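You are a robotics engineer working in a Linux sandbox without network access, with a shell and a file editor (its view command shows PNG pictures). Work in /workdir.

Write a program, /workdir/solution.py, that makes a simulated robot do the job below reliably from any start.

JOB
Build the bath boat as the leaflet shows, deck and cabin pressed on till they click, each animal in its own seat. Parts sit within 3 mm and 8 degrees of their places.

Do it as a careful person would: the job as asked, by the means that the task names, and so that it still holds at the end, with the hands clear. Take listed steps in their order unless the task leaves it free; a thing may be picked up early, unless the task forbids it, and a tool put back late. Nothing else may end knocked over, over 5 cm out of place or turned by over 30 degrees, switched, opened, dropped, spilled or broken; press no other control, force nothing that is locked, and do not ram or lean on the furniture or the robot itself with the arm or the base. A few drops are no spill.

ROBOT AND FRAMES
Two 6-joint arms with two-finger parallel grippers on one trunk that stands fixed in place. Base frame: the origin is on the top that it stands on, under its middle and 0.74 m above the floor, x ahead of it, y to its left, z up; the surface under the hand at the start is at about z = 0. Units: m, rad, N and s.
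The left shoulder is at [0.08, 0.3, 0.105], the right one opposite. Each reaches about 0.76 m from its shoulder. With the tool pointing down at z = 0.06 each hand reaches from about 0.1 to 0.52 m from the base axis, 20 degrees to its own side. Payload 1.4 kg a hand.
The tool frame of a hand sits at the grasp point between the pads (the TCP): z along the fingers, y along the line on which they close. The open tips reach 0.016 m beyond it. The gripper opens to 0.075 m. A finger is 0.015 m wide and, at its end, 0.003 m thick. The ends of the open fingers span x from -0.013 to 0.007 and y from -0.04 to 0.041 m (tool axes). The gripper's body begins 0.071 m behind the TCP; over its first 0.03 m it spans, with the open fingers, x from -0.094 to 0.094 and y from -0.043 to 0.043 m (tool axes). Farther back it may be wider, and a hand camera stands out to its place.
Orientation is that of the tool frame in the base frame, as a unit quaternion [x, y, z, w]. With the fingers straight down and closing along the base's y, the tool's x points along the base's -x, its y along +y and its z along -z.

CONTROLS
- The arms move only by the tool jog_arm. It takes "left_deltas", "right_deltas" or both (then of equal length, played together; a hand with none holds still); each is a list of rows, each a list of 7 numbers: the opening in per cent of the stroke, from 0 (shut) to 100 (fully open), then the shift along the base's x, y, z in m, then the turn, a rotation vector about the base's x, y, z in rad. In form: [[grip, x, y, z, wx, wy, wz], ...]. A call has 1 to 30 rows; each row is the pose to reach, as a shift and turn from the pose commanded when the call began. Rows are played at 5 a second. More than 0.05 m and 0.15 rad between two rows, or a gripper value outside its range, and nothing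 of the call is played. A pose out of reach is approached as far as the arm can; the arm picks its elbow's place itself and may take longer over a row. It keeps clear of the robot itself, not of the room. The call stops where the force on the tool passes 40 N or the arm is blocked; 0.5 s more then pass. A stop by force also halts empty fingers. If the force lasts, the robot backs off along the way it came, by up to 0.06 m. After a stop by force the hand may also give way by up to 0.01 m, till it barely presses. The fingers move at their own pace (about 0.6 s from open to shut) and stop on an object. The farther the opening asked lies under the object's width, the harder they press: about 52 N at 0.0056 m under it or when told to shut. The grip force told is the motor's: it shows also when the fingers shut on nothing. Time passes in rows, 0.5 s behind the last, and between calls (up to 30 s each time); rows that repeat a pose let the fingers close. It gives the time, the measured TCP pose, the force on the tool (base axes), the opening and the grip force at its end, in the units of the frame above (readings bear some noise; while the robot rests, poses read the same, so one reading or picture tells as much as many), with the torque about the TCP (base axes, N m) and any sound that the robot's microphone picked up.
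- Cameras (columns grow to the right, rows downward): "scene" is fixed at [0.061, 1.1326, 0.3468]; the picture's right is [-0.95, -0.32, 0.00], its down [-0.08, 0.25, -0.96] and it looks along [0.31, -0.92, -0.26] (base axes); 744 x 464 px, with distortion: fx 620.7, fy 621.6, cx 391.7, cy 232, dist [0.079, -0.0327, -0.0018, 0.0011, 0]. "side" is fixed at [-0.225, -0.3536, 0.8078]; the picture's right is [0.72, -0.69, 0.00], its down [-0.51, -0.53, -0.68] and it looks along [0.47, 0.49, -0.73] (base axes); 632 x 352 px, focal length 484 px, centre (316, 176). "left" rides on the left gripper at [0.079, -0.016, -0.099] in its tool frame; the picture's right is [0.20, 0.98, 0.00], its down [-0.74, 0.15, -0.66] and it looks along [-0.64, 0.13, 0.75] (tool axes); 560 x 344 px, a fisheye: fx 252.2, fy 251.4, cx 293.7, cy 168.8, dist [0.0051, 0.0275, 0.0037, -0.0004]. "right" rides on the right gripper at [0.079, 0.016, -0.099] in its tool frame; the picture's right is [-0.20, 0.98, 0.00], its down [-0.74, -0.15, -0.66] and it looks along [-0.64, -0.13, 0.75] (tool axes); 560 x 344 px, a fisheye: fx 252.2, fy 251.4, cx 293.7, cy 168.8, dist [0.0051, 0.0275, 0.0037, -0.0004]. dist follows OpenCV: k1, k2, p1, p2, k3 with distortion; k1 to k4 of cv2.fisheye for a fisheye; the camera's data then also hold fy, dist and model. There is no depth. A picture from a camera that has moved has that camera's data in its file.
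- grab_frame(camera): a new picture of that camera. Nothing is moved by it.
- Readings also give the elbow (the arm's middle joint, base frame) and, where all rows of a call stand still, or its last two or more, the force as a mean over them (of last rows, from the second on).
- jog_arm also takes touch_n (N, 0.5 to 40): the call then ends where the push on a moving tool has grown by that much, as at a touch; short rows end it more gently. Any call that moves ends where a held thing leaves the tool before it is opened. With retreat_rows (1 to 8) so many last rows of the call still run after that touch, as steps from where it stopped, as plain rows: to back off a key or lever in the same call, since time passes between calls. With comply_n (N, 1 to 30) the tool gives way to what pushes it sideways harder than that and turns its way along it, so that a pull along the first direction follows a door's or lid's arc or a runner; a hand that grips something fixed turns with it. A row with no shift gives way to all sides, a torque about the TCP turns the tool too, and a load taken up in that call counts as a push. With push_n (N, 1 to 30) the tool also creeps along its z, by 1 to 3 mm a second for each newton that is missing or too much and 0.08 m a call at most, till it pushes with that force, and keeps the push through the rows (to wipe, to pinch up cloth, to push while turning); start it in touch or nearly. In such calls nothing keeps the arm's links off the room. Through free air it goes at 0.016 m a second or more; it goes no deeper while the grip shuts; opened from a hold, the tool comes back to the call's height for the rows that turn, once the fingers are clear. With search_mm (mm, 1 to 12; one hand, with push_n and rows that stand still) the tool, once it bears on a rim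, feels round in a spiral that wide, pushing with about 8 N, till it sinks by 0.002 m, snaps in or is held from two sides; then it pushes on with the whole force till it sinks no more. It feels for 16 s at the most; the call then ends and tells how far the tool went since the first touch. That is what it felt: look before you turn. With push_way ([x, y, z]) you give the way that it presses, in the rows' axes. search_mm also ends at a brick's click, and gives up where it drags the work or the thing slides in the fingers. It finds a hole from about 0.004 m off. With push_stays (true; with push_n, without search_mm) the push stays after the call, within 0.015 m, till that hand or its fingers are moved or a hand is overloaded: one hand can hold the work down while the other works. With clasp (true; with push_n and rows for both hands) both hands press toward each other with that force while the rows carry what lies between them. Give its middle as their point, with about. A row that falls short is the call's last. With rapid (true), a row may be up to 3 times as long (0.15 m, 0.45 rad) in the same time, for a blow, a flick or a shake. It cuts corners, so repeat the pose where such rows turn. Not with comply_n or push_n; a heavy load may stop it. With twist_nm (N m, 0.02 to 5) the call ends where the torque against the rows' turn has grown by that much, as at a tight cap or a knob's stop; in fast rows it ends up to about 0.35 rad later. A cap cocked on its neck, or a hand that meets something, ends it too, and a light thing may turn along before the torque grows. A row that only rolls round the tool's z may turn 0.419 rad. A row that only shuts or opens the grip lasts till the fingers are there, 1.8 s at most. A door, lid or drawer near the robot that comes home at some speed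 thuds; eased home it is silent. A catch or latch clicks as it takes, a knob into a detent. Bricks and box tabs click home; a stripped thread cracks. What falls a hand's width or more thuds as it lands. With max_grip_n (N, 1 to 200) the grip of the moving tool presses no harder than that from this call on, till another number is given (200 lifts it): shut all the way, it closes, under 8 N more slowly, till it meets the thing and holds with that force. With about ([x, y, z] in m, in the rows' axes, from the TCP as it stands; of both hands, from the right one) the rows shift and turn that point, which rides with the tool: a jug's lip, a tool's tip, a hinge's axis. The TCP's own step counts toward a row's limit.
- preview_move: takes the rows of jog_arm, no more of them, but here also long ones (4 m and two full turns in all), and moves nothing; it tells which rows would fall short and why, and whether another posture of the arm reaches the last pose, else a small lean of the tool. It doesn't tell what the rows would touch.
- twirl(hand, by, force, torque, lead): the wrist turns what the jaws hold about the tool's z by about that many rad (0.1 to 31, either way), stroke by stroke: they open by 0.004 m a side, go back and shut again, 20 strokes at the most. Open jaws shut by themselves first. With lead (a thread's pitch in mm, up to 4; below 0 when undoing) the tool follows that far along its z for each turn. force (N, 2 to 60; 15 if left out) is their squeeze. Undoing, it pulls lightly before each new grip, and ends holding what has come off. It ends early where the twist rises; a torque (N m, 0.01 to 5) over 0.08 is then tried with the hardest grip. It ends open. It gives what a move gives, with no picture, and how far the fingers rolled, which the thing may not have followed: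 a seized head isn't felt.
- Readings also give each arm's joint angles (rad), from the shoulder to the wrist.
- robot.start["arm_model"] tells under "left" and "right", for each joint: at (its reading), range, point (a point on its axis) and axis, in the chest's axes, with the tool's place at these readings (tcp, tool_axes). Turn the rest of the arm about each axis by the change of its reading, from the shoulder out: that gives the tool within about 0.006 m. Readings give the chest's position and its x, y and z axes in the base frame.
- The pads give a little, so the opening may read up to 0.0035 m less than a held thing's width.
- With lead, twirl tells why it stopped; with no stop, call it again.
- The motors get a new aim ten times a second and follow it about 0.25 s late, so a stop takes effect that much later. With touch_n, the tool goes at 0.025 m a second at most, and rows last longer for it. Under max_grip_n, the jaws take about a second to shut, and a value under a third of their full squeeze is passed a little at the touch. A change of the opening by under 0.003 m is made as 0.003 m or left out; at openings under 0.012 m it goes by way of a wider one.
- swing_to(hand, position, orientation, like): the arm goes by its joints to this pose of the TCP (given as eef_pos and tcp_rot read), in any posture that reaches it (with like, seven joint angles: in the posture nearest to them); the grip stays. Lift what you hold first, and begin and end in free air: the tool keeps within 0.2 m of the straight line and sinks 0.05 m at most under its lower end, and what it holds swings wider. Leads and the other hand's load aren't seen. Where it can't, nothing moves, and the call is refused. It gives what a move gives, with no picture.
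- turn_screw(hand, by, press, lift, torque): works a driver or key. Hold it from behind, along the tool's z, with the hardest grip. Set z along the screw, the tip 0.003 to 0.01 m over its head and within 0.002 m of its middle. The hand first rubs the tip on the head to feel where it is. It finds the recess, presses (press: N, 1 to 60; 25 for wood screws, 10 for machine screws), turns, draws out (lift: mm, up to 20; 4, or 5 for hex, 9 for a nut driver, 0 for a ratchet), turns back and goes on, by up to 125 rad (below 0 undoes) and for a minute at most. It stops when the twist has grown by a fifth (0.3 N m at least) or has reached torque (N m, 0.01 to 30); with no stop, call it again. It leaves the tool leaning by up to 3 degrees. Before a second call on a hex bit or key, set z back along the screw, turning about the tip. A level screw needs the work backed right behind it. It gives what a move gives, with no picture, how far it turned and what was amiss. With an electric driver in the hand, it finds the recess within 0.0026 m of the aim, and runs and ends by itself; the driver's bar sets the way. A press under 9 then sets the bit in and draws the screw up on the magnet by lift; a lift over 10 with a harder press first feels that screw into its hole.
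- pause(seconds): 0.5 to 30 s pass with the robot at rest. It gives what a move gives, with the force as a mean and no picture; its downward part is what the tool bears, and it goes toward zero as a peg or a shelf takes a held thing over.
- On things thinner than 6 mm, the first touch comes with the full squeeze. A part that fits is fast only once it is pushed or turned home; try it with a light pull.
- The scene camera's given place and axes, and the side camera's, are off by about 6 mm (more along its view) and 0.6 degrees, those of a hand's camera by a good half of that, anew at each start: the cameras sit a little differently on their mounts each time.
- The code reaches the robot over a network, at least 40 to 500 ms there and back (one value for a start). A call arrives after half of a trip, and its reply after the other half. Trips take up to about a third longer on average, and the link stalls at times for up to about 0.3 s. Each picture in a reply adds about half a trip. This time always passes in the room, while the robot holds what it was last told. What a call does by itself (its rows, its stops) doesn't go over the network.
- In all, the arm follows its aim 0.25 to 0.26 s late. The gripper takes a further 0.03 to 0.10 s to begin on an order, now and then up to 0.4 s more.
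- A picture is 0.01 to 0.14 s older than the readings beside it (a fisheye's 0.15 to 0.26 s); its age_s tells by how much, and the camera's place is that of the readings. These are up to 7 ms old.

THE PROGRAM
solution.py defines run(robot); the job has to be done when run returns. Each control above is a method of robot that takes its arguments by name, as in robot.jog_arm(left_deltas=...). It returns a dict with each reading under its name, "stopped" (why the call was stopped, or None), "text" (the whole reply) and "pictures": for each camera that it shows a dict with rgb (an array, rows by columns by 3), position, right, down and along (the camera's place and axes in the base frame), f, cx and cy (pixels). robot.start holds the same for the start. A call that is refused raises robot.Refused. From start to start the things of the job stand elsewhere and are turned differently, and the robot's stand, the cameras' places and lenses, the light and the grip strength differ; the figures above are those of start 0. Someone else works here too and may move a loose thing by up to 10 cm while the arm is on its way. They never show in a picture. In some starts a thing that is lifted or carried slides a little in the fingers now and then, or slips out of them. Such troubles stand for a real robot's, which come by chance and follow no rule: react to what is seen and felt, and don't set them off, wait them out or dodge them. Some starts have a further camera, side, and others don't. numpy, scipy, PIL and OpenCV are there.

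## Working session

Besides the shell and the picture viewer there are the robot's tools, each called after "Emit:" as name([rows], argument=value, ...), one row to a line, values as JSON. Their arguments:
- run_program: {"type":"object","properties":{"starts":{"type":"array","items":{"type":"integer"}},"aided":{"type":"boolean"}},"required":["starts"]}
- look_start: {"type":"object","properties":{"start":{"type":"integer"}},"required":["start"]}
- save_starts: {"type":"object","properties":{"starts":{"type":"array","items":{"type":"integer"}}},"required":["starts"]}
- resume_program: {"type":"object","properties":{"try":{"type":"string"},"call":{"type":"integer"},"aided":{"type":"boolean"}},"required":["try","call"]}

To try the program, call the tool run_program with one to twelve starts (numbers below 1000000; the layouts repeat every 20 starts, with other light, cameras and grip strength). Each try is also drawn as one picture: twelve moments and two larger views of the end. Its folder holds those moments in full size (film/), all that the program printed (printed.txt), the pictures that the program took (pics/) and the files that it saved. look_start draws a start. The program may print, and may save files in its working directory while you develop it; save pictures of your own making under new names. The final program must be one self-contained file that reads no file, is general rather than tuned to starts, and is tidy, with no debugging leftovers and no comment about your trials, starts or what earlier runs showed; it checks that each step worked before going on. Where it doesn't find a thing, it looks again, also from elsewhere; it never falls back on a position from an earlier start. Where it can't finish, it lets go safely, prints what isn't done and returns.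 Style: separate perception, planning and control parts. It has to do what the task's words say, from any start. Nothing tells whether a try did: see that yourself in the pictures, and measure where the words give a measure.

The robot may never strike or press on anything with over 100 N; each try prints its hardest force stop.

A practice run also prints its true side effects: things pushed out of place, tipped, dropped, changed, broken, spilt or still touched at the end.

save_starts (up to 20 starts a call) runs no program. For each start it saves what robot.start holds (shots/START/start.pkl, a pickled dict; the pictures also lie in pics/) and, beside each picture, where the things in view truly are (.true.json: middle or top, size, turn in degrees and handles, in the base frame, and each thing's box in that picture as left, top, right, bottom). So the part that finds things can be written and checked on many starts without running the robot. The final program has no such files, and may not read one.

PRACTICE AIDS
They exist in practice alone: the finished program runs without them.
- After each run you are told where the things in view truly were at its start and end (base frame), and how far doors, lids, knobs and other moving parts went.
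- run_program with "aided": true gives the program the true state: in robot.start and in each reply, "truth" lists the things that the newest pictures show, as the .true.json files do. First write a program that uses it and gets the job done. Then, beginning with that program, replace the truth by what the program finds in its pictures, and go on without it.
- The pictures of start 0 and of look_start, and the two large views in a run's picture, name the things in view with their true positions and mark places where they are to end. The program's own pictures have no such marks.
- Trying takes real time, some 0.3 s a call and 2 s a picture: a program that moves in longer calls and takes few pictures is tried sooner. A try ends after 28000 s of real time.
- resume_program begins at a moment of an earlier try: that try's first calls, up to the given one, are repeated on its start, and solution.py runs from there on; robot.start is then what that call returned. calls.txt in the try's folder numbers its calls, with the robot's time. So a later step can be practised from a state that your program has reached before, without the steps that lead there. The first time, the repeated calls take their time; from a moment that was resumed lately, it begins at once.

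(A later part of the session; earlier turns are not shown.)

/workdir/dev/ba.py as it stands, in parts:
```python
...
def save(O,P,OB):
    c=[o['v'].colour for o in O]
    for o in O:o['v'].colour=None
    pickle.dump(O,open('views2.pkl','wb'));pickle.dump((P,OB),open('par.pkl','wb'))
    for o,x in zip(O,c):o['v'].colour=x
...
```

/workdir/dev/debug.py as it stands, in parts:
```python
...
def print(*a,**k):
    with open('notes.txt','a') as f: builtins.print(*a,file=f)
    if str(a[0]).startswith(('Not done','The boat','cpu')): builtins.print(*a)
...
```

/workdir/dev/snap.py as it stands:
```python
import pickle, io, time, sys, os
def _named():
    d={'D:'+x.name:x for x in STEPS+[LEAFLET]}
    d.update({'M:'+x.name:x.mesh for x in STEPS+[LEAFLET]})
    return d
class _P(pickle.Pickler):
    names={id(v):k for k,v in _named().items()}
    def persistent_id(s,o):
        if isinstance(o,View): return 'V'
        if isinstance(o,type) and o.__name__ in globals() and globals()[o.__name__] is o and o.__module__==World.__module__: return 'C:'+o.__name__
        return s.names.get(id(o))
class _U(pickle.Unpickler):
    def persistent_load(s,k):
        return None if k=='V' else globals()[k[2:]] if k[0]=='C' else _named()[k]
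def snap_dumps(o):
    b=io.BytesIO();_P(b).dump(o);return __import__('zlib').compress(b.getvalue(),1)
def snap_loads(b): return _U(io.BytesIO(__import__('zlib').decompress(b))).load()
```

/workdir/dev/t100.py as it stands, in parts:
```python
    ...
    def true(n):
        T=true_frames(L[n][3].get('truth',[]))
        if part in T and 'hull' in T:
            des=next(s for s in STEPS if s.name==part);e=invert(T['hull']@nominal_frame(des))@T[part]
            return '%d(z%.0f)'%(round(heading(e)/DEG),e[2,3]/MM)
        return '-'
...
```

```bash
cd /workdir; python3 - <<'E'
import json,glob,math
rows=[]
for s in range(20):
    T={}
    for f in glob.glob(f'shots/{s}/pics/*.true.json'):
        for t in json.load(open(f))['things']:
            p=t.get('centre')
            if not p: continue
            T[(t['name'],round(p[0],2),round(p[1],2))]=p
    for (n,_,_),p in T.items():
        if not any(k in n for k in('boat','ballast','wheel','roof','mast','toy')) or n=='boat leaflet':continue
        d=min(math.hypot(p[0]-0.06,p[1]-y)-0.02 for y in(0.3,-0.3))
        rows.append((round(d,3),s,n,p[:2]))
rows.sort(reverse=True)
for r in rows[:40]:print(r)
print(len(rows))
E
grep -c "isn't seen where" runs/04[3-9]*/notes.txt | awk -F: '{s+=$2;n++}END{print s,n}'; sed -n 1,40p dev/load.py; cat dev/tools.py
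```

```text
(0.671, 9, 'cabin roof', [0.729, 0.129])
(0.667, 9, 'paddle wheel', [0.695, -0.039])
(0.659, 8, 'cabin roof', [0.739, 0.322])
(0.647, 16, 'cabin roof', [0.663, 0.585])
(0.645, 1, 'boat funnel', [0.701, -0.123])
(0.612, 9, 'boat deck', [0.682, -0.19])
(0.595, 14, 'boat funnel', [0.604, 0.014])
(0.592, 17, 'boat deck', [0.658, 0.17])
(0.57, 11, 'paddle wheel', [0.639, 0.414])
(0.567, 2, 'boat deck', [0.627, 0.15])
(0.556, 12, 'boat deck', [0.616, 0.15])
(0.556, 6, 'boat deck', [0.613, 0.138])
(0.555, 12, 'cabin roof', [0.589, 0.525])
(0.54, 4, 'boat deck', [0.613, 0.209])
(0.54, 3, 'boat deck', [0.613, 0.209])
(0.533, 1, 'toy lion', [0.613, -0.288])
(0.531, 7, 'boat deck', [0.558, 0.065])
(0.523, 19, 'toy lion', [0.579, -0.139])
(0.521, 16, 'boat deck', [0.589, 0.186])
(0.521, 9, 'toy lifebuoy', [0.525, 0.023])
(0.52, 10, 'flag mast', [0.474, -0.646])
(0.518, 19, 'toy giraffe', [0.51, 0.006])
(0.517, 3, 'toy lifebuoy', [0.589, 0.392])
(0.516, 6, 'cabin roof', [0.58, 0.43])
(0.512, 5, 'boat deck', [0.589, 0.36])
(0.511, 7, 'cabin roof', [0.586, 0.373])
(0.503, 13, 'toy lion', [0.498, -0.014])
(0.499, 10, 'wheel hood', [0.499, -0.576])
(0.497, 6, 'paddle wheel', [0.576, 0.277])
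(0.494, 16, 'toy lifebuoy', [0.573, 0.332])
(0.494, 1, 'ballast weight', [0.529, -0.089])
(0.487, 17, 'cabin roof', [0.567, 0.309])
(0.481, 19, 'boat funnel', [0.522, -0.107])
(0.48, 10, 'toy giraffe', [0.375, -0.688])
(0.478, 3, 'boat funnel', [0.464, 0.008])
(0.475, 6, 'flag mast', [0.461, -0.009])
(0.474, 2, 'paddle wheel', [0.553, 0.272])
(0.473, 11, 'boat deck', [0.534, 0.164])
(0.47, 19, 'flag mast', [0.481, -0.05])
(0.47, 17, 'paddle wheel', [0.456, -0.011])
280
29 41
import os
os.environ.setdefault('OPENBLAS_NUM_THREADS','1')
import pickle,json,glob,time,sys
def _load(*files):
    for f in files: exec(compile(open(f if f[0]=='/' else '/workdir/'+f).read(),f,'exec'),globals())
_load(*sorted(glob.glob('/workdir/src/*.py')))
np.set_printoptions(precision=4,suppress=True,linewidth=170)
_load('dev/tools.py','dev/snap.py')
TRUE_NAME={'hull':'boat hull','ballast':'ballast weight','wheel':'paddle wheel','deck':'boat deck','hood':'wheel hood','cabin':'boat cabin','roof':'cabin roof','aft funnel':'boat funnel','fore funnel':'boat funnel','mast':'flag mast','lifebuoy':'toy lifebuoy','lion':'toy lion','giraffe':'toy giraffe','fox':'toy fox','leaflet':'boat leaflet'}
TRUE_OFF={'mast':-8.5,'lion':0,'fox':3,'giraffe':2.5}
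def true_frame(name,t):
    R=rot_z(np.radians(t['yaw']+(90 if name=='leaflet' else 0)))
    return pose(R,np.array([*t['centre'][:2],t['centre'][2]-t['size'][2]/2])-R[:,0]*TRUE_OFF.get(name,0)*MM)
def true_frames(things):
    out={};things=list(things)
    for n,tn in TRUE_NAME.items():
        for t in things:
            if t['name']==tn: out[n]=true_frame(n,t);things.remove(t);break
    return out
def shot_truth(i):
    T={}
    for f in glob.glob(f'/workdir/shots/{i}/pics/*.true.json'):
        for t in json.load(open(f))['things']: T[(t['name'],tuple(t['centre']))]=t
    out=true_frames([t for k,t in sorted(T.items())])
    for f in out.values(): f[2,3]=0
    return out
def shot_start(i): return pickle.load(open(f'/workdir/shots/{i}/start.pkl','rb'))
def canvas(v,scale=1):
    im=np.clip(255*(v.colour*np.array([112,130,146])/190.)**.8,0,255).astype(np.uint8)[:,:,::-1]
    return cv2.resize(im,None,fx=scale,fy=scale,interpolation=cv2.INTER_CUBIC)
def overlay(v,bodies,idx=None,scale=3):
    im=canvas(v,scale)
    for i in (range(len(bodies)) if idx is None else idx):
        e=Edges(v,bodies,i,2,most=3000);r,w,_,_=e.pull(invert(v.pose)@bodies[i][1],.8)
        for u,ww in zip(e.pixels,w/e.weights): cv2.circle(im,tuple(((u+.5)*scale*16-8).round().astype(int)),10,(0,255,0) if ww>.3 else (255,0,255),-1,cv2.LINE_AA,4)
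    return im
def tile(ims,cols):
    ims=list(ims)
    while len(ims)%cols: ims.append(ims[0]*0)
    return np.vstack([np.hstack(ims[k:k+cols]) for k in range(0,len(ims),cols)])
def show6(d): return '[%.1f %.1f %.1f | %.1f %.1f %.1f]'%(*(d[:3]/MM),*(d[3:]/DEG))
def part_errors(w,T,names=None):
    out=[]
    for n,p in w.parts.items():
        if names and n not in names: continue
        if not p.root.found: out.append(n+':--');continue
        c=[k for k in T if k.split()[-1]==n.split()[-1]]
        if not c: continue
        f=p.frame;k=min(c,key=lambda k:norm(T[k][:2,3]-f[:2,3]));tu=p.design.turns
        d=(f[:3,3]-T[k][:3,3])/MM;a=wrap((heading(f)-heading(T[k]))*tu)/tu/DEG if tu else 0
        out.append('%s(%.0f,%.0f;%.0f)'%(n.split()[-1][:4],d[0],d[1],a))
    return ' '.join(out)
def true_world(i):
    s=shot_start(i);w=World(s);T=shot_truth(i)
    for n,f in T.items():
        t=w.leaflet if n=='leaflet' else w.parts[n];t.put(None,f,lying(1,1));t.found=True
    pts=np.array([f[:2,3] for n,f in T.items()]+[(0.06,.3),(0.06,-.3),(0,0)])
    pts=(pts[:,None]+rot_z(np.arange(8)*np.pi/4)[:,:2,0]*.08).reshape(-1,2)
    w.table.sides=ConvexHull(pts).equations
    return w
def hop_text(w,p,h):
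    if h is None: return 'NONE'
    g=grasps_of(p.design);t=p.frame@g.tools[h.pick]
    return '%s w%.0f tilt%.0f r%.2f c%.1f%s'%(h.arm.side[0],g.widths[h.pick]/MM,np.degrees(np.arccos(-t[2,2])),norm(t[:2,3]-h.arm.foot[:2,3]),h.cost,'' if h.site is None else ' via(%.2f,%.2f)'%tuple(h.site[:2,3]))
def run_dir(r): return sorted(glob.glob('/workdir/runs/%s*'%r))[0]
def snap(r,n,cam='*'):
    from PIL import Image
    f=sorted(glob.glob(run_dir(r)+'/snap/%03d_%s.pkl'%(n,cam)))[0];w,name,pic,truth=snap_loads(open(f,'rb').read())
    w.table.points=TableMap().points;w.leaflet_views=[];w.recent=[];pic['rgb']=np.array(Image.open(pic_file(r,n,name)).convert('RGB'));return w,name,pic,truth
def snaps(r): return sorted({int(os.path.basename(f).split('_')[0]) for f in glob.glob(run_dir(r)+'/snap/*.pkl')})
def crop_at(im,uv,size):
    x,y=np.clip((np.array(uv)-size/2).astype(int),0,[im.shape[1]-size,im.shape[0]-size]);return im[y:y+size,x:x+size].copy()
def pic_file(r,n,name):
    if n==0: return run_dir(r)+'/pics/000_%s.png'%name
    fs=sorted(glob.glob(run_dir(r)+'/pics/*.png'),key=lambda f:int(os.path.basename(f).split('_')[0]))
    ns=[k for k in snaps(r) if k];return fs[len(fs)-len(ns)+ns.index(n)]
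def note(*a): a[0] and print('   ',*a,flush=True)
def gap_list(w,arm,q,room=None,n=4):
    room=room or Room.as_it_is(w,arm);names={id(t.mesh):t.name for t in w.things};out=[]
    links=arm.links_at(q[None]);hand=carry(links[:,6],room.hand[:,:3]);sets={'hand':(hand,room.hand[:,3])}
    for j,pr in LINK_PROBES.items(): sets['L%d'%j]=(carry(links[:,j],pr[:,:3]),pr[:,3])
    for sn,(pts,rad) in sets.items():
        for mesh,frame,margin in room.bodies: out.append((gaps_to(mesh,frame,pts,rad,0.08)[0],sn,names.get(id(mesh),'robot'),margin))
        out.append((np.min(w.before_wall(pts)-rad),sn,'wall',0.02))
    front=room.hand[:,2]>-0.13
    for j in range(4): out.append((gaps_to(LINKS[j],links[:,j],hand[:,front],room.hand[front,3],.08)[0],'hand','self%d'%j,0))
    out.sort(key=lambda o:guarded(o[0],o[3]));return ', '.join('%.0f %s-%s'%(o[0]*1000,*o[1:3]) for o in out[:n])
_snap0=snap
def snap(*a):
    o=_snap0(*a)
    for p in o[0].parts.values():
        if not hasattr(p,'stray'): p.stray=0.14*p.may_lie
    return o
Driver.push_on=lambda s,arm: s.reply.get(arm.side + "_mean force", s.reply[arm.side + "_wrist_force"])[2]
```

Emit:
run_program(starts=[310,311,312,313,314])

```text
start 310: the program ran to its end; ended at 1080 s after 554 calls; force stops 0; side effects: none; picture: runs/052_start310/film.png
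truly, at the start (base frame, m): boat hull middle [0.293, -0.279, 0.02], turned -3.0 degrees; ballast weight middle [0.31, -0.722, 0.008], turned -179.0 degrees; paddle wheel middle [0.359, -0.16, 0.022], turned 138.0 degrees; wheel hood middle [0.499, -0.576, 0.008], turned 101.0 degrees; cabin roof middle [0.245, 0.178, 0.012], turned -173.0 degrees; boat funnel middle [0.224, -0.509, 0.017], turned 41.0 degrees; boat funnel middle [0.352, -0.578, 0.017], turned -11.0 degrees; flag mast middle [0.474, -0.646, 0.034], turned -174.0 degrees; toy lifebuoy middle [0.389, -0.375, 0.005], turned 121.0 degrees; toy lion middle [0.239, -0.64, 0.026], turned -33.0 degrees; toy giraffe middle [0.375, -0.688, 0.035], turned 125.0 degrees; toy fox middle [0.234, -0.461, 0.027], turned -38.0 degrees; boat deck middle [0.369, 0.042, 0.013], turned -9.0 degrees; boat cabin middle [0.395, -0.515, 0.017], turned -100.0 degrees
truly, at the end (base frame, m): boat hull middle [0.191, -0.051, 0.02], turned -60.0 degrees; ballast weight middle [0.197, -0.06, 0.012], turned -59.0 degrees; paddle wheel middle [0.136, 0.042, 0.03], turned -60.0 degrees; wheel hood middle [0.137, 0.041, 0.053], turned 120.0 degrees; cabin roof middle [0.172, -0.018, 0.085], turned 120.0 degrees; boat funnel middle [0.16, 0.001, 0.102], turned 176.0 degrees; boat funnel middle [0.183, -0.037, 0.102], turned 88.0 degrees; flag mast middle [0.169, -0.011, 0.119], turned -65.0 degrees; toy lifebuoy middle [0.244, -0.144, 0.05], turned 165.0 degrees; toy lion middle [0.223, -0.106, 0.071], turned -61.0 degrees; toy giraffe middle [0.222, -0.062, 0.08], turned -62.0 degrees; toy fox middle [0.185, -0.083, 0.072], turned -61.0 degrees; boat deck middle [0.191, -0.051, 0.048], turned -60.0 degrees; boat cabin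 middle [0.172, -0.018, 0.062], turned 120.0 degrees
The boat is built.

start 311: the program ran to its end; ended at 1194 s after 546 calls; force stops 0; side effects: none; picture: runs/052_start311/film.png
truly, at the start (base frame, m): boat hull middle [0.358, 0.367, 0.02], turned -47.0 degrees; ballast weight middle [0.174, -0.111, 0.008], turned -130.0 degrees; paddle wheel middle [0.639, 0.414, 0.022], turned 57.0 degrees; wheel hood middle [0.153, -0.225, 0.008], turned -142.0 degrees; cabin roof middle [0.514, 0.485, 0.012], turned -46.0 degrees; boat funnel middle [0.371, -0.174, 0.017], turned -35.0 degrees; boat funnel middle [0.379, 0.171, 0.017], turned 106.0 degrees; flag mast middle [0.442, -0.281, 0.034], turned 117.0 degrees; toy lifebuoy middle [0.222, 0.274, 0.005], turned 116.0 degrees; toy lion middle [0.228, -0.07, 0.026], turned 39.0 degrees; toy giraffe middle [0.025, -0.172, 0.035], turned 131.0 degrees; toy fox middle [0.316, -0.113, 0.027], turned -162.0 degrees; boat deck middle [0.534, 0.164, 0.013], turned -139.0 degrees; boat cabin middle [0.323, 0.114, 0.017], turned 170.0 degrees; boat leaflet middle [0.605, -0.027, 0.133], turned -135.0 degrees
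truly, at the end (base frame, m): boat hull middle [0.395, 0.371, 0.02], turned -16.0 degrees; ballast weight middle [0.406, 0.368, 0.012], turned -16.0 degrees; paddle wheel middle [0.293, 0.4, 0.03], turned -16.0 degrees; wheel hood middle [0.293, 0.4, 0.053], turned -16.0 degrees; cabin roof middle [0.358, 0.381, 0.085], turned -17.0 degrees; boat funnel middle [0.337, 0.387, 0.102], turned -16.0 degrees; boat funnel middle [0.379, 0.375, 0.102], turned 135.0 degrees; flag mast middle [0.35, 0.383, 0.119], turned -16.0 degrees; toy lifebuoy middle [0.498, 0.341, 0.05], turned 89.0 degrees; toy lion middle [0.456, 0.353, 0.071], turned -16.0 degrees; toy giraffe middle [0.424, 0.384, 0.08], turned -17.0 degrees; toy fox middle [0.413, 0.343, 0.072], turned -12.0 degrees; boat deck middle [0.395, 0.371, 0.048], turned -16.0 degrees; boat cabin middle [0.358, 0.381, 0.062], turned 164.0 degrees
At the deck: the deck isn't seen where it was.
At the giraffe: the right arm fell short.
At the giraffe: the right arm fell short.
At the giraffe: the right arm fell short.
The boat is built.

start 312: the program ran to its end; ended at 1026 s after 521 calls; force stops 0; side effects: none; picture: runs/052_start312/film.png
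truly, at the start (base frame, m): boat hull middle [0.436, 0.134, 0.02], turned -139.0 degrees; ballast weight middle [0.268, 0.007, 0.008], turned -16.0 degrees; paddle wheel middle [0.445, 0.423, 0.022], turned -164.0 degrees; wheel hood middle [0.268, -0.169, 0.008], turned -57.0 degrees; cabin roof middle [0.589, 0.525, 0.012], turned 151.0 degrees; boat funnel middle [0.196, 0.082, 0.017], turned -178.0 degrees; boat funnel middle [0.307, 0.121, 0.017], turned 164.0 degrees; flag mast middle [0.269, 0.234, 0.034], turned -125.0 degrees; toy lifebuoy middle [0.4, 0.294, 0.005], turned 132.0 degrees; toy lion middle [0.326, -0.314, 0.026], turned -170.0 degrees; toy giraffe middle [0.344, 0.25, 0.035], turned 27.0 degrees; toy fox middle [0.104, 0.18, 0.027], turned -81.0 degrees; boat deck middle [0.616, 0.15, 0.013], turned -135.0 degrees; boat cabin middle [0.417, -0.054, 0.017], turned -17.0 degrees; boat leaflet middle [0.571, -0.164, 0.133], turned -135.0 degrees
truly, at the end (base frame, m): boat hull middle [0.437, 0.133, 0.02], turned -140.0 degrees; ballast weight middle [0.429, 0.126, 0.012], turned 40.0 degrees; paddle wheel middle [0.519, 0.202, 0.03], turned -140.0 degrees; wheel hood middle [0.518, 0.203, 0.053], turned 41.0 degrees; cabin roof middle [0.467, 0.159, 0.085], turned 41.0 degrees; boat funnel middle [0.451, 0.144, 0.102], turned -145.0 degrees; boat funnel middle [0.483, 0.173, 0.102], turned -170.0 degrees; flag mast middle [0.473, 0.164, 0.119], turned -138.0 degrees; toy lifebuoy middle [0.357, 0.064, 0.05], turned 116.0 degrees; toy lion middle [0.389, 0.091, 0.071], turned -139.0 degrees; toy giraffe middle [0.434, 0.101, 0.08], turned -136.0 degrees; toy fox middle [0.405, 0.133, 0.072], turned -139.0 degrees; boat deck middle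 [0.438, 0.133, 0.048], turned -139.0 degrees; boat cabin middle [0.467, 0.158, 0.062], turned 41.0 degrees; boat leaflet middle [0.571, -0.164, 0.133], turned -135.0 degrees
At the mast: the mast doesn't sit right.
The boat is built.

start 313: the program ran to its end; ended at 837 s after 436 calls; force stops 0; side effects: none; picture: runs/052_start313/film.png
truly, at the start (base frame, m): boat hull middle [0.366, 0.29, 0.02], turned -90.0 degrees; ballast weight middle [0.283, 0.324, 0.008], turned -125.0 degrees; paddle wheel middle [0.316, 0.517, 0.022], turned -106.0 degrees; wheel hood middle [0.276, -0.201, 0.008], turned -27.0 degrees; cabin roof middle [0.292, 0.636, 0.012], turned 140.0 degrees; boat funnel middle [0.447, 0.079, 0.017], turned -169.0 degrees; boat funnel middle [0.428, 0.124, 0.017], turned 81.0 degrees; flag mast middle [0.464, 0.195, 0.034], turned -58.0 degrees; toy lifebuoy middle [0.22, 0.401, 0.005], turned -35.0 degrees; toy lion middle [0.498, -0.014, 0.026], turned 169.0 degrees; toy giraffe middle [0.202, 0.058, 0.035], turned 45.0 degrees; toy fox middle [0.302, 0.124, 0.027], turned 39.0 degrees; boat deck middle [0.477, 0.473, 0.013], turned -89.0 degrees; boat cabin middle [0.331, 0.052, 0.017], turned 99.0 degrees; boat leaflet middle [0.664, 0.271, 0.133], turned -88.0 degrees
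truly, at the end (base frame, m): boat hull middle [0.35, 0.25, 0.02], turned 30.0 degrees; ballast weight middle [0.359, 0.256, 0.012], turned -150.0 degrees; paddle wheel middle [0.257, 0.196, 0.03], turned -149.0 degrees; wheel hood middle [0.257, 0.195, 0.053], turned 31.0 degrees; cabin roof middle [0.316, 0.231, 0.085], turned 31.0 degrees; boat funnel middle [0.334, 0.242, 0.102], turned -151.0 degrees; boat funnel middle [0.297, 0.219, 0.102], turned 97.0 degrees; flag mast middle [0.309, 0.227, 0.119], turned 31.0 degrees; toy lifebuoy middle [0.441, 0.304, 0.05], turned -44.0 degrees; toy lion middle [0.404, 0.282, 0.071], turned 30.0 degrees; toy giraffe middle [0.359, 0.28, 0.08], turned 30.0 degrees; toy fox middle [0.381, 0.244, 0.072], turned 32.0 degrees; boat deck middle [0.349, 0.25, 0.048], turned 31.0 degrees; boat cabin middle [0.316, 0.23, 0.062], turned -149.0 degrees
The boat is built.

start 314: the program ran to its end; ended at 953 s after 484 calls; force stops 0; side effects: none; picture: runs/052_start314/film.png
truly, at the start (base frame, m): boat hull middle [0.324, 0.267, 0.02], turned -81.0 degrees; ballast weight middle [0.447, 0.206, 0.008], turned 38.0 degrees; paddle wheel middle [0.276, 0.71, 0.022], turned -63.0 degrees; wheel hood middle [0.314, -0.056, 0.008], turned -119.0 degrees; cabin roof middle [0.168, 0.532, 0.012], turned 4.0 degrees; boat funnel middle [0.215, 0.174, 0.017], turned 62.0 degrees; boat funnel middle [0.604, 0.014, 0.017], turned -3.0 degrees; flag mast middle [0.207, -0.122, 0.034], turned 22.0 degrees; toy lifebuoy middle [0.284, 0.078, 0.005], turned -27.0 degrees; toy lion middle [0.434, 0.314, 0.026], turned -104.0 degrees; toy giraffe middle [0.46, 0.033, 0.035], turned -162.0 degrees; toy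 fox middle [0.406, 0.074, 0.027], turned -26.0 degrees; boat deck middle [0.372, 0.535, 0.013], turned -24.0 degrees; boat cabin middle [0.496, -0.1, 0.017], turned -77.0 degrees; boat leaflet middle [0.654, 0.26, 0.133], turned -94.0 degrees
truly, at the end (base frame, m): boat hull middle [0.316, 0.331, 0.02], turned -104.0 degrees; ballast weight middle [0.313, 0.321, 0.012], turned 76.0 degrees; paddle wheel middle [0.342, 0.435, 0.03], turned -105.0 degrees; wheel hood middle [0.342, 0.435, 0.053], turned -105.0 degrees; cabin roof middle [0.325, 0.368, 0.085], turned 76.0 degrees; boat funnel middle [0.32, 0.347, 0.102], turned 102.0 degrees; boat funnel middle [0.331, 0.39, 0.102], turned 34.0 degrees; flag mast middle [0.327, 0.376, 0.119], turned -103.0 degrees; toy lifebuoy middle [0.289, 0.228, 0.05], turned 1.0 degrees; toy lion middle [0.3, 0.27, 0.071], turned -105.0 degrees; toy giraffe middle [0.33, 0.303, 0.08], turned -106.0 degrees; toy fox middle [0.289, 0.313, 0.072], turned -105.0 degrees; boat deck middle [0.316, 0.332, 0.048], turned -104.0 degrees; boat cabin middle [0.325, 0.368, 0.062], turned 76.0 degrees
At the hull: the hull isn't seen where it was.
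The boat is built.
```

```bash
cd /workdir; python3 dev/judge.py <<'E'
310: boat hull middle [0.191, -0.051, 0.02], turned -60.0 degrees; ballast weight middle [0.197, -0.06, 0.012], turned -59.0 degrees; paddle wheel middle [0.136, 0.042, 0.03], turned -60.0 degrees; wheel hood middle [0.137, 0.041, 0.053], turned 120.0 degrees; cabin roof middle [0.172, -0.018, 0.085], turned 120.0 degrees; boat funnel middle [0.16, 0.001, 0.102], turned 176.0 degrees; boat funnel middle [0.183, -0.037, 0.102], turned 88.0 degrees; flag mast middle [0.169, -0.011, 0.119], turned -65.0 degrees; toy lifebuoy middle [0.244, -0.144, 0.05], turned 165.0 degrees; toy lion middle [0.223, -0.106, 0.071], turned -61.0 degrees; toy giraffe middle [0.222, -0.062, 0.08], turned -62.0 degrees; toy fox middle [0.185, -0.083, 0.072], turned -61.0 degrees; boat deck middle [0.191, -0.051, 0.048], turned -60.0 degrees; boat cabin middle [0.172, -0.018, 0.062], turned 120.0 degrees
311: boat hull middle [0.395, 0.371, 0.02], turned -16.0 degrees; ballast weight middle [0.406, 0.368, 0.012], turned -16.0 degrees; paddle wheel middle [0.293, 0.4, 0.03], turned -16.0 degrees; wheel hood middle [0.293, 0.4, 0.053], turned -16.0 degrees; cabin roof middle [0.358, 0.381, 0.085], turned -17.0 degrees; boat funnel middle [0.337, 0.387, 0.102], turned -16.0 degrees; boat funnel middle [0.379, 0.375, 0.102], turned 135.0 degrees; flag mast middle [0.35, 0.383, 0.119], turned -16.0 degrees; toy lifebuoy middle [0.498, 0.341, 0.05], turned 89.0 degrees; toy lion middle [0.456, 0.353, 0.071], turned -16.0 degrees; toy giraffe middle [0.424, 0.384, 0.08], turned -17.0 degrees; toy fox middle [0.413, 0.343, 0.072], turned -12.0 degrees; boat deck middle [0.395, 0.371, 0.048], turned -16.0 degrees; boat cabin middle [0.358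, 0.381, 0.062], turned 164.0 degrees
312: boat hull middle [0.437, 0.133, 0.02], turned -140.0 degrees; ballast weight middle [0.429, 0.126, 0.012], turned 40.0 degrees; paddle wheel middle [0.519, 0.202, 0.03], turned -140.0 degrees; wheel hood middle [0.518, 0.203, 0.053], turned 41.0 degrees; cabin roof middle [0.467, 0.159, 0.085], turned 41.0 degrees; boat funnel middle [0.451, 0.144, 0.102], turned -145.0 degrees; boat funnel middle [0.483, 0.173, 0.102], turned -170.0 degrees; flag mast middle [0.473, 0.164, 0.119], turned -138.0 degrees; toy lifebuoy middle [0.357, 0.064, 0.05], turned 116.0 degrees; toy lion middle [0.389, 0.091, 0.071], turned -139.0 degrees; toy giraffe middle [0.434, 0.101, 0.08], turned -136.0 degrees; toy fox middle [0.405, 0.133, 0.072], turned -139.0 degrees; boat deck middle [0.438, 0.133, 0.048], turned -139.0 degrees; boat cabin middle [0.467, 0.158, 0.062], turned 41.0 degrees
313: boat hull middle [0.35, 0.25, 0.02], turned 30.0 degrees; ballast weight middle [0.359, 0.256, 0.012], turned -150.0 degrees; paddle wheel middle [0.257, 0.196, 0.03], turned -149.0 degrees; wheel hood middle [0.257, 0.195, 0.053], turned 31.0 degrees; cabin roof middle [0.316, 0.231, 0.085], turned 31.0 degrees; boat funnel middle [0.334, 0.242, 0.102], turned -151.0 degrees; boat funnel middle [0.297, 0.219, 0.102], turned 97.0 degrees; flag mast middle [0.309, 0.227, 0.119], turned 31.0 degrees; toy lifebuoy middle [0.441, 0.304, 0.05], turned -44.0 degrees; toy lion middle [0.404, 0.282, 0.071], turned 30.0 degrees; toy giraffe middle [0.359, 0.28, 0.08], turned 30.0 degrees; toy fox middle [0.381, 0.244, 0.072], turned 32.0 degrees; boat deck middle [0.349, 0.25, 0.048], turned 31.0 degrees; boat cabin middle [0.316, 0.23, 0.062], turned -149.0 degrees
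314: boat hull middle [0.316, 0.331, 0.02], turned -104.0 degrees; ballast weight middle [0.313, 0.321, 0.012], turned 76.0 degrees; paddle wheel middle [0.342, 0.435, 0.03], turned -105.0 degrees; wheel hood middle [0.342, 0.435, 0.053], turned -105.0 degrees; cabin roof middle [0.325, 0.368, 0.085], turned 76.0 degrees; boat funnel middle [0.32, 0.347, 0.102], turned 102.0 degrees; boat funnel middle [0.331, 0.39, 0.102], turned 34.0 degrees; flag mast middle [0.327, 0.376, 0.119], turned -103.0 degrees; toy lifebuoy middle [0.289, 0.228, 0.05], turned 1.0 degrees; toy lion middle [0.3, 0.27, 0.071], turned -105.0 degrees; toy giraffe middle [0.33, 0.303, 0.08], turned -106.0 degrees; toy fox middle [0.289, 0.313, 0.072], turned -105.0 degrees; boat deck middle [0.316, 0.332, 0.048], turned -104.0 degrees; boat cabin middle [0.325, 0.368, 0.062], turned 76.0 degrees
E
```

```text
310 n=13 missing set() worst 1.3 mm (flag mast), 5 deg (flag mast)
311 n=13 missing set() worst 1.5 mm (paddle wheel), 4 deg (toy fox)
312 n=13 missing set() worst 2.0 mm (toy giraffe), 4 deg (toy giraffe)
313 n=13 missing set() worst 2.1 mm (boat funnel), 2 deg (toy fox)
314 n=13 missing set() worst 1.3 mm (toy giraffe), 2 deg (toy giraffe)
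```

Emit:
run_program(starts=[315,316,317,318,319])

```text
start 315: the program ran to its end; ended at 1330 s after 580 calls; force stops 0; side effects: none; picture: runs/053_start315/film.png
truly, at the start (base frame, m): boat hull middle [0.236, 0.209, 0.02], turned -100.0 degrees; ballast weight middle [0.326, -0.224, 0.008], turned 139.0 degrees; paddle wheel middle [0.094, 0.127, 0.022], turned 31.0 degrees; wheel hood middle [0.406, -0.042, 0.008], turned -97.0 degrees; cabin roof middle [0.232, 0.541, 0.012], turned 49.0 degrees; boat funnel middle [0.338, 0.188, 0.017], turned -129.0 degrees; boat funnel middle [0.449, 0.223, 0.017], turned 97.0 degrees; flag mast middle [0.371, -0.345, 0.034], turned -11.0 degrees; toy lifebuoy middle [0.118, 0.454, 0.005], turned 115.0 degrees; toy lion middle [0.242, -0.158, 0.026], turned 98.0 degrees; toy giraffe middle [0.204, 0.016, 0.035], turned 124.0 degrees; toy fox middle [0.103, -0.061, 0.027], turned -67.0 degrees; boat deck middle [0.484, 0.513, 0.013], turned -172.0 degrees; boat cabin middle [0.526, -0.265, 0.017], turned 40.0 degrees; boat leaflet middle [0.618, 0.114, 0.133], turned -89.0 degrees
truly, at the end (base frame, m): boat hull middle [0.318, 0.35, 0.02], turned 135.0 degrees; paddle wheel middle [0.395, 0.274, 0.03], turned 136.0 degrees; wheel hood middle [0.395, 0.275, 0.053], turned -44.0 degrees; cabin roof middle [0.345, 0.323, 0.085], turned -44.0 degrees; boat funnel middle [0.329, 0.338, 0.102], turned -96.0 degrees; boat funnel middle [0.361, 0.307, 0.102], turned 91.0 degrees; flag mast middle [0.351, 0.317, 0.119], turned 136.0 degrees; toy lifebuoy middle [0.242, 0.424, 0.05], turned 45.0 degrees; toy lion middle [0.273, 0.395, 0.071], turned 136.0 degrees; toy giraffe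 middle [0.286, 0.352, 0.08], turned 132.0 degrees; toy fox middle [0.316, 0.382, 0.072], turned 131.0 degrees; boat deck middle [0.319, 0.35, 0.048], turned 136.0 degrees; boat cabin middle [0.346, 0.323, 0.062], turned 136.0 degrees
At the hull: the hull has slipped out.
At the cabin: the cabin has slipped out.
The boat is built.

start 316: the program ran to its end; ended at 990 s after 489 calls; force stops 0; side effects: none; picture: runs/053_start316/film.png
truly, at the start (base frame, m): boat hull middle [0.287, 0.316, 0.02], turned 129.0 degrees; ballast weight middle [0.215, 0.167, 0.008], turned 166.0 degrees; paddle wheel middle [0.505, 0.381, 0.022], turned -24.0 degrees; wheel hood middle [0.146, -0.149, 0.008], turned -58.0 degrees; cabin roof middle [0.663, 0.585, 0.012], turned 95.0 degrees; boat funnel middle [0.238, -0.015, 0.017], turned -32.0 degrees; boat funnel middle [0.348, -0.283, 0.017], turned -27.0 degrees; flag mast middle [0.036, -0.094, 0.034], turned 33.0 degrees; toy lifebuoy middle [0.573, 0.332, 0.005], turned 13.0 degrees; toy lion middle [0.43, 0.052, 0.026], turned 106.0 degrees; toy giraffe middle [0.314, 0.053, 0.035], turned 58.0 degrees; toy fox middle [0.162, 0.231, 0.027], turned 142.0 degrees; boat deck middle [0.589, 0.186, 0.013], turned -140.0 degrees; boat cabin middle [0.334, -0.086, 0.017], turned 152.0 degrees; boat leaflet middle [0.597, -0.046, 0.133], turned -135.0 degrees
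truly, at the end (base frame, m): boat hull middle [0.348, 0.291, 0.02], turned 120.0 degrees; ballast weight middle [0.343, 0.3, 0.012], turned 120.0 degrees; paddle wheel middle [0.402, 0.198, 0.03], turned -60.0 degrees; wheel hood middle [0.401, 0.197, 0.053], turned 119.0 degrees; cabin roof middle [0.367, 0.257, 0.085], turned 119.0 degrees; boat funnel middle [0.356, 0.276, 0.102], turned -3.0 degrees; boat funnel middle [0.378, 0.237, 0.102], turned 119.0 degrees; flag mast middle [0.371, 0.249, 0.119], turned 118.0 degrees; toy lifebuoy middle [0.296, 0.383, 0.05], turned 134.0 degrees; toy lion middle [0.317, 0.346, 0.071], turned 120.0 degrees; toy giraffe middle [0.318, 0.301, 0.08], turned 120.0 degrees; toy fox middle [0.355, 0.323, 0.072], turned 117.0 degrees; boat deck middle [0.349, 0.29, 0.048], turned 119.0 degrees; boat cabin middle [0.367, 0.257, 0.062], turned 119.0 degrees
The boat is built.

start 317: the program ran to its end; ended at 1039 s after 533 calls; force stops 0; side effects: none; picture: runs/053_start317/film.png
truly, at the start (base frame, m): boat hull middle [0.429, 0.123, 0.02], turned -135.0 degrees; ballast weight middle [0.105, -0.195, 0.008], turned -145.0 degrees; paddle wheel middle [0.456, -0.011, 0.022], turned 92.0 degrees; wheel hood middle [0.271, 0.131, 0.008], turned 168.0 degrees; cabin roof middle [0.567, 0.309, 0.012], turned 52.0 degrees; boat funnel middle [0.211, -0.145, 0.017], turned 64.0 degrees; boat funnel middle [0.263, -0.166, 0.017], turned 89.0 degrees; flag mast middle [0.417, 0.231, 0.034], turned -63.0 degrees; toy lifebuoy middle [0.378, 0.31, 0.005], turned -131.0 degrees; toy lion middle [0.066, -0.074, 0.026], turned 134.0 degrees; toy giraffe middle [0.161, -0.084, 0.035], turned 44.0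 degrees; toy fox middle [0.408, -0.095, 0.027], turned -78.0 degrees; boat deck middle [0.658, 0.17, 0.013], turned -133.0 degrees; boat cabin middle [0.343, -0.138, 0.017], turned 62.0 degrees; boat leaflet middle [0.612, -0.106, 0.133], turned -135.0 degrees
truly, at the end (base frame, m): boat hull middle [0.218, 0.024, 0.02], turned 165.0 degrees; ballast weight middle [0.208, 0.027, 0.012], turned 165.0 degrees; paddle wheel middle [0.321, -0.003, 0.03], turned 165.0 degrees; wheel hood middle [0.322, -0.004, 0.053], turned 165.0 degrees; cabin roof middle [0.255, 0.015, 0.085], turned -15.0 degrees; boat funnel middle [0.233, 0.021, 0.102], turned 84.0 degrees; boat funnel middle [0.276, 0.009, 0.102], turned 112.0 degrees; flag mast middle [0.262, 0.013, 0.119], turned 165.0 degrees; toy lifebuoy middle [0.114, 0.052, 0.05], turned 150.0 degrees; toy lion middle [0.157, 0.04, 0.071], turned 165.0 degrees; toy giraffe middle [0.19, 0.01, 0.08], turned 165.0 degrees; toy fox middle [0.2, 0.051, 0.072], turned 164.0 degrees; boat deck middle [0.218, 0.024, 0.048], turned 165.0 degrees; boat cabin middle [0.255, 0.014, 0.062], turned 165.0 degrees
At the ballast: the ballast doesn't sit right.
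At the deck: the deck isn't seen where it was.
The boat is built.

start 318: the program ran to its end; ended at 1046 s after 513 calls; force stops 0; side effects: none; picture: runs/053_start318/film.png
truly, at the start (base frame, m): boat hull middle [0.318, 0.15, 0.02], turned -91.0 degrees; ballast weight middle [0.301, -0.037, 0.008], turned 45.0 degrees; paddle wheel middle [0.146, 0.153, 0.022], turned -24.0 degrees; wheel hood middle [0.256, -0.267, 0.008], turned -89.0 degrees; cabin roof middle [0.323, 0.626, 0.012], turned 154.0 degrees; boat funnel middle [0.43, 0.096, 0.017], turned 149.0 degrees; boat funnel middle [0.189, 0.046, 0.017], turned -128.0 degrees; flag mast middle [0.423, -0.018, 0.034], turned -107.0 degrees; toy lifebuoy middle [0.146, 0.581, 0.005], turned 36.0 degrees; toy lion middle [0.474, 0.201, 0.026], turned -146.0 degrees; toy giraffe middle [0.153, -0.134, 0.035], turned 144.0 degrees; toy fox middle [0.106, -0.035, 0.027], turned -49.0 degrees; boat deck middle [0.349, 0.44, 0.013], turned -24.0 degrees; boat cabin middle [0.42, -0.19, 0.017], turned -48.0 degrees; boat leaflet middle [0.61, 0.125, 0.133], turned -91.0 degrees
truly, at the end (base frame, m): boat hull middle [0.305, 0.177, 0.02], turned 93.0 degrees; ballast weight middle [0.305, 0.188, 0.012], turned 93.0 degrees; paddle wheel middle [0.311, 0.069, 0.03], turned -87.0 degrees; wheel hood middle [0.311, 0.07, 0.053], turned -87.0 degrees; cabin roof middle [0.307, 0.139, 0.085], turned 93.0 degrees; boat funnel middle [0.309, 0.118, 0.102], turned 124.0 degrees; boat funnel middle [0.306, 0.161, 0.102], turned -84.0 degrees; flag mast middle [0.308, 0.132, 0.119], turned 91.0 degrees; toy lifebuoy middle [0.3, 0.284, 0.05], turned -27.0 degrees; toy lion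 middle [0.302, 0.241, 0.071], turned 93.0 degrees; toy giraffe middle [0.282, 0.2, 0.08], turned 93.0 degrees; toy fox middle [0.326, 0.203, 0.072], turned 91.0 degrees; boat deck middle [0.305, 0.177, 0.048], turned 93.0 degrees; boat cabin middle [0.307, 0.139, 0.062], turned 93.0 degrees
The boat is built.

start 319: the program ran to its end; ended at 1068 s after 552 calls; force stops 0; side effects: none; picture: runs/053_start319/film.png
truly, at the start (base frame, m): boat hull middle [0.371, 0.185, 0.02], turned -90.0 degrees; ballast weight middle [0.429, -0.202, 0.008], turned 45.0 degrees; paddle wheel middle [0.211, 0.255, 0.022], turned 73.0 degrees; wheel hood middle [0.212, -0.205, 0.008], turned 144.0 degrees; cabin roof middle [0.309, 0.428, 0.012], turned -30.0 degrees; boat funnel middle [0.228, 0.192, 0.017], turned 52.0 degrees; boat funnel middle [0.522, -0.107, 0.017], turned -35.0 degrees; flag mast middle [0.481, -0.05, 0.034], turned -58.0 degrees; toy lifebuoy middle [0.242, 0.517, 0.005], turned 71.0 degrees; toy lion middle [0.579, -0.139, 0.026], turned -97.0 degrees; toy giraffe middle [0.51, 0.006, 0.035], turned -17.0 degrees; toy fox middle [0.355, 0.011, 0.027], turned -49.0 degrees; boat deck middle [0.486, 0.381, 0.013], turned -90.0 degrees; boat cabin middle [0.222, 0.076, 0.017], turned 105.0 degrees; boat leaflet middle [0.651, 0.188, 0.133], turned -89.0 degrees
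truly, at the end (base frame, m): boat hull middle [0.271, -0.068, 0.02], turned 1.0 degrees; ballast weight middle [0.282, -0.068, 0.012], turned 0.0 degrees; paddle wheel middle [0.164, -0.07, 0.03], turned 0.0 degrees; wheel hood middle [0.164, -0.07, 0.053], turned -179.0 degrees; cabin roof middle [0.233, -0.068, 0.085], turned -179.0 degrees; boat funnel middle [0.254, -0.068, 0.102], turned 25.0 degrees; boat funnel middle [0.21, -0.069, 0.102], turned -1.0 degrees; flag mast middle [0.225, -0.068, 0.119], turned 1.0 degrees; toy lifebuoy middle [0.378, -0.067, 0.05], turned -29.0 degrees; toy lion middle [0.335, -0.067, 0.071], turned 2.0 degrees; toy giraffe middle [0.295, -0.046, 0.08], turned 1.0 degrees; toy fox middle [0.297, -0.089, 0.072], turned 0.0 degrees; boat deck middle [0.271, -0.068, 0.048], turned 1.0 degrees; boat cabin middle [0.233, -0.069, 0.062], turned -179.0 degrees
At the cabin: the cabin isn't seen where it was.
At the giraffe: the giraffe doesn't sit right.
The boat is built.
```

```bash
cd /workdir; python3 dev/judge.py <<'E'
315: boat hull middle [0.318, 0.35, 0.02], turned 135.0 degrees; paddle wheel middle [0.395, 0.274, 0.03], turned 136.0 degrees; wheel hood middle [0.395, 0.275, 0.053], turned -44.0 degrees; cabin roof middle [0.345, 0.323, 0.085], turned -44.0 degrees; boat funnel middle [0.329, 0.338, 0.102], turned -96.0 degrees; boat funnel middle [0.361, 0.307, 0.102], turned 91.0 degrees; flag mast middle [0.351, 0.317, 0.119], turned 136.0 degrees; toy lifebuoy middle [0.242, 0.424, 0.05], turned 45.0 degrees; toy lion middle [0.273, 0.395, 0.071], turned 136.0 degrees; toy giraffe middle [0.286, 0.352, 0.08], turned 132.0 degrees; toy fox middle [0.316, 0.382, 0.072], turned 131.0 degrees; boat deck middle [0.319, 0.35,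 0.048], turned 136.0 degrees; boat cabin middle [0.346, 0.323, 0.062], turned 136.0 degrees
316: boat hull middle [0.348, 0.291, 0.02], turned 120.0 degrees; ballast weight middle [0.343, 0.3, 0.012], turned 120.0 degrees; paddle wheel middle [0.402, 0.198, 0.03], turned -60.0 degrees; wheel hood middle [0.401, 0.197, 0.053], turned 119.0 degrees; cabin roof middle [0.367, 0.257, 0.085], turned 119.0 degrees; boat funnel middle [0.356, 0.276, 0.102], turned -3.0 degrees; boat funnel middle [0.378, 0.237, 0.102], turned 119.0 degrees; flag mast middle [0.371, 0.249, 0.119], turned 118.0 degrees; toy lifebuoy middle [0.296, 0.383, 0.05], turned 134.0 degrees; toy lion middle [0.317, 0.346, 0.071], turned 120.0 degrees; toy giraffe middle [0.318, 0.301, 0.08], turned 120.0 degrees; toy fox middle [0.355, 0.323, 0.072], turned 117.0 degrees; boat deck middle [0.349, 0.29, 0.048], turned 119.0 degrees; boat cabin middle [0.367, 0.257, 0.062], turned 119.0 degrees
317: boat hull middle [0.218, 0.024, 0.02], turned 165.0 degrees; ballast weight middle [0.208, 0.027, 0.012], turned 165.0 degrees; paddle wheel middle [0.321, -0.003, 0.03], turned 165.0 degrees; wheel hood middle [0.322, -0.004, 0.053], turned 165.0 degrees; cabin roof middle [0.255, 0.015, 0.085], turned -15.0 degrees; boat funnel middle [0.233, 0.021, 0.102], turned 84.0 degrees; boat funnel middle [0.276, 0.009, 0.102], turned 112.0 degrees; flag mast middle [0.262, 0.013, 0.119], turned 165.0 degrees; toy lifebuoy middle [0.114, 0.052, 0.05], turned 150.0 degrees; toy lion middle [0.157, 0.04, 0.071], turned 165.0 degrees; toy giraffe middle [0.19, 0.01, 0.08], turned 165.0 degrees; toy fox middle [0.2, 0.051, 0.072], turned 164.0 degrees; boat deck middle [0.218, 0.024, 0.048], turned 165.0 degrees; boat cabin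 middle [0.255, 0.014, 0.062], turned 165.0 degrees
318: boat hull middle [0.305, 0.177, 0.02], turned 93.0 degrees; ballast weight middle [0.305, 0.188, 0.012], turned 93.0 degrees; paddle wheel middle [0.311, 0.069, 0.03], turned -87.0 degrees; wheel hood middle [0.311, 0.07, 0.053], turned -87.0 degrees; cabin roof middle [0.307, 0.139, 0.085], turned 93.0 degrees; boat funnel middle [0.309, 0.118, 0.102], turned 124.0 degrees; boat funnel middle [0.306, 0.161, 0.102], turned -84.0 degrees; flag mast middle [0.308, 0.132, 0.119], turned 91.0 degrees; toy lifebuoy middle [0.3, 0.284, 0.05], turned -27.0 degrees; toy lion middle [0.302, 0.241, 0.071], turned 93.0 degrees; toy giraffe middle [0.282, 0.2, 0.08], turned 93.0 degrees; toy fox middle [0.326, 0.203, 0.072], turned 91.0 degrees; boat deck middle [0.305, 0.177, 0.048], turned 93.0 degrees; boat cabin middle [0.307, 0.139, 0.062], turned 93.0 degrees
319: boat hull middle [0.271, -0.068, 0.02], turned 1.0 degrees; ballast weight middle [0.282, -0.068, 0.012], turned 0.0 degrees; paddle wheel middle [0.164, -0.07, 0.03], turned 0.0 degrees; wheel hood middle [0.164, -0.07, 0.053], turned -179.0 degrees; cabin roof middle [0.233, -0.068, 0.085], turned -179.0 degrees; boat funnel middle [0.254, -0.068, 0.102], turned 25.0 degrees; boat funnel middle [0.21, -0.069, 0.102], turned -1.0 degrees; flag mast middle [0.225, -0.068, 0.119], turned 1.0 degrees; toy lifebuoy middle [0.378, -0.067, 0.05], turned -29.0 degrees; toy lion middle [0.335, -0.067, 0.071], turned 2.0 degrees; toy giraffe middle [0.295, -0.046, 0.08], turned 1.0 degrees; toy fox middle [0.297, -0.089, 0.072], turned 0.0 degrees; boat deck middle [0.271, -0.068, 0.048], turned 1.0 degrees; boat cabin middle [0.233, -0.069, 0.062], turned -179.0 degrees
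E
grep -n -i "snap\|click\|thud" runs/053_start315/calls.txt | head; python3 - <<'E'
from PIL import Image, ImageDraw
import glob,os
d='/workdir/runs/053_start315/pics/'
fs=sorted(glob.glob(d+'*.png'),key=lambda f:int(os.path.basename(f).split('_')[0]))
fs=[f for f in fs if 110<=int(os.path.basename(f).split('_')[0])<=260][::2]
W,H=280,172
n=len(fs);cols=6;rows=(n+cols-1)//cols
im=Image.new('RGB',(W*cols,H*rows))
for i,f in enumerate(fs):
    p=Image.open(f).convert('RGB').resize((W,H));ImageDraw.Draw(p).text((4,4),os.path.basename(f),fill=(255,255,0))
    im.paste(p,(W*(i%cols),H*(i//cols)))
im.save('/workdir/dev/m315.png');print(im.size)
E
```

```text
315 n=12 missing {'ballast weight'} worst 1.5 mm (wheel hood), 4 deg (toy fox)
316 n=13 missing set() worst 2.0 mm (boat funnel), 3 deg (toy fox)
317 n=13 missing set() worst 1.4 mm (flag mast), 1 deg (toy fox)
318 n=13 missing set() worst 1.5 mm (flag mast), 2 deg (flag mast)
319 n=13 missing set() worst 1.0 mm (boat funnel), 1 deg (ballast weight)
(1680, 688)
```

View /workdir/dev/m315.png

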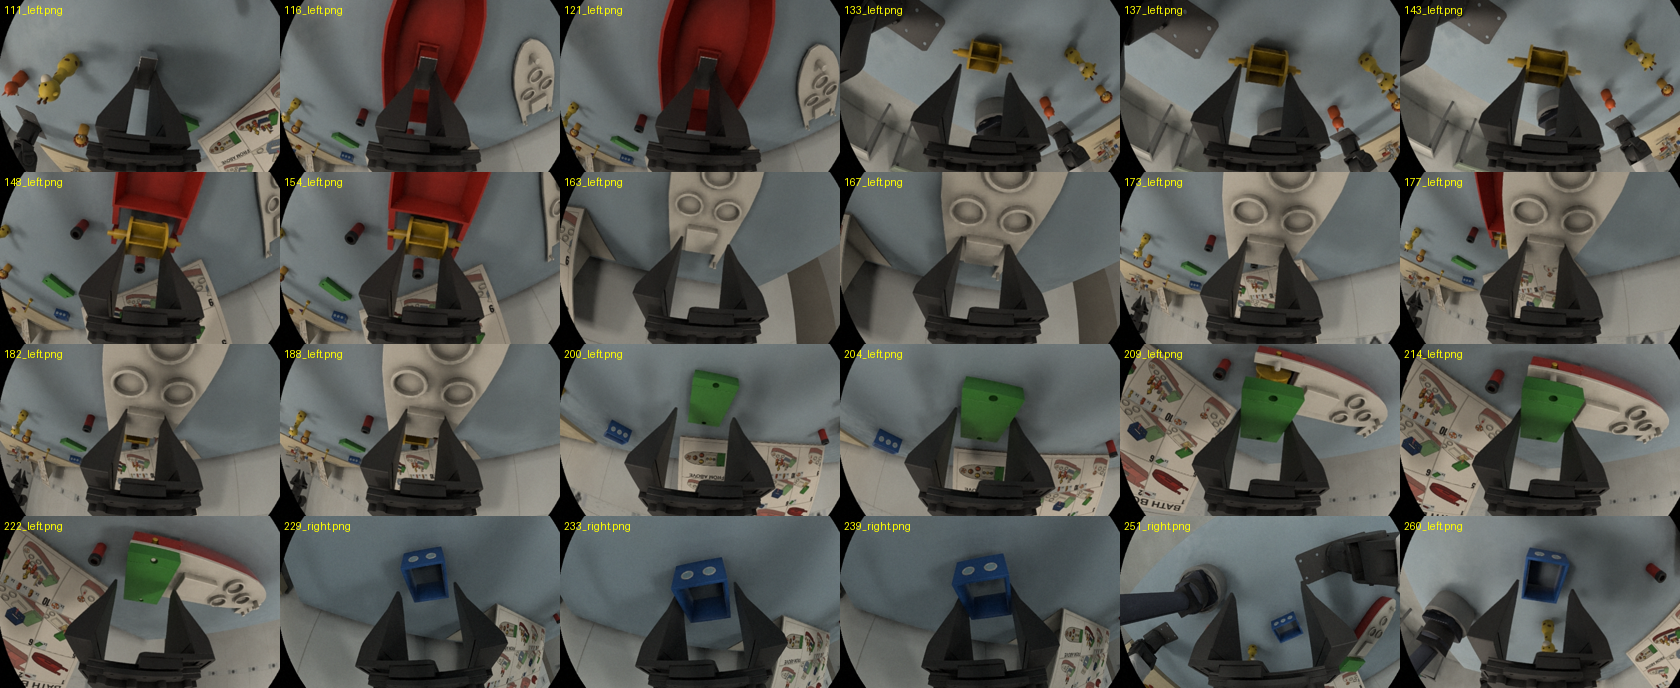

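```bash
cd /workdir; ls runs/053_start315/pics | grep png | grep -E "^1(2|3|5|6)" | tr '\n' ' '; python3 - <<'E'
from PIL import Image
import glob,os
d='/workdir/runs/053_start315/pics/'
fs=[f for f in sorted(glob.glob(d+'*.png')) if 122<=int(os.path.basename(f).split('_')[0])<=132 or 155<=int(os.path.basename(f).split('_')[0])<=162]
im=Image.new('RGB',(560*len(fs),344))
for i,f in enumerate(fs): im.paste(Image.open(f).convert('RGB'),(560*i,0))
im.save('/workdir/dev/m315.png');print(fs)
E
```

```text
121_left.png 128_left.png 133_left.png 135_left.png 137_left.png 139_left.png 151_left.png 154_left.png 159_left.png 163_left.png 165_left.png 167_left.png ['/workdir/runs/053_start315/pics/128_left.png', '/workdir/runs/053_start315/pics/159_left.png']
```

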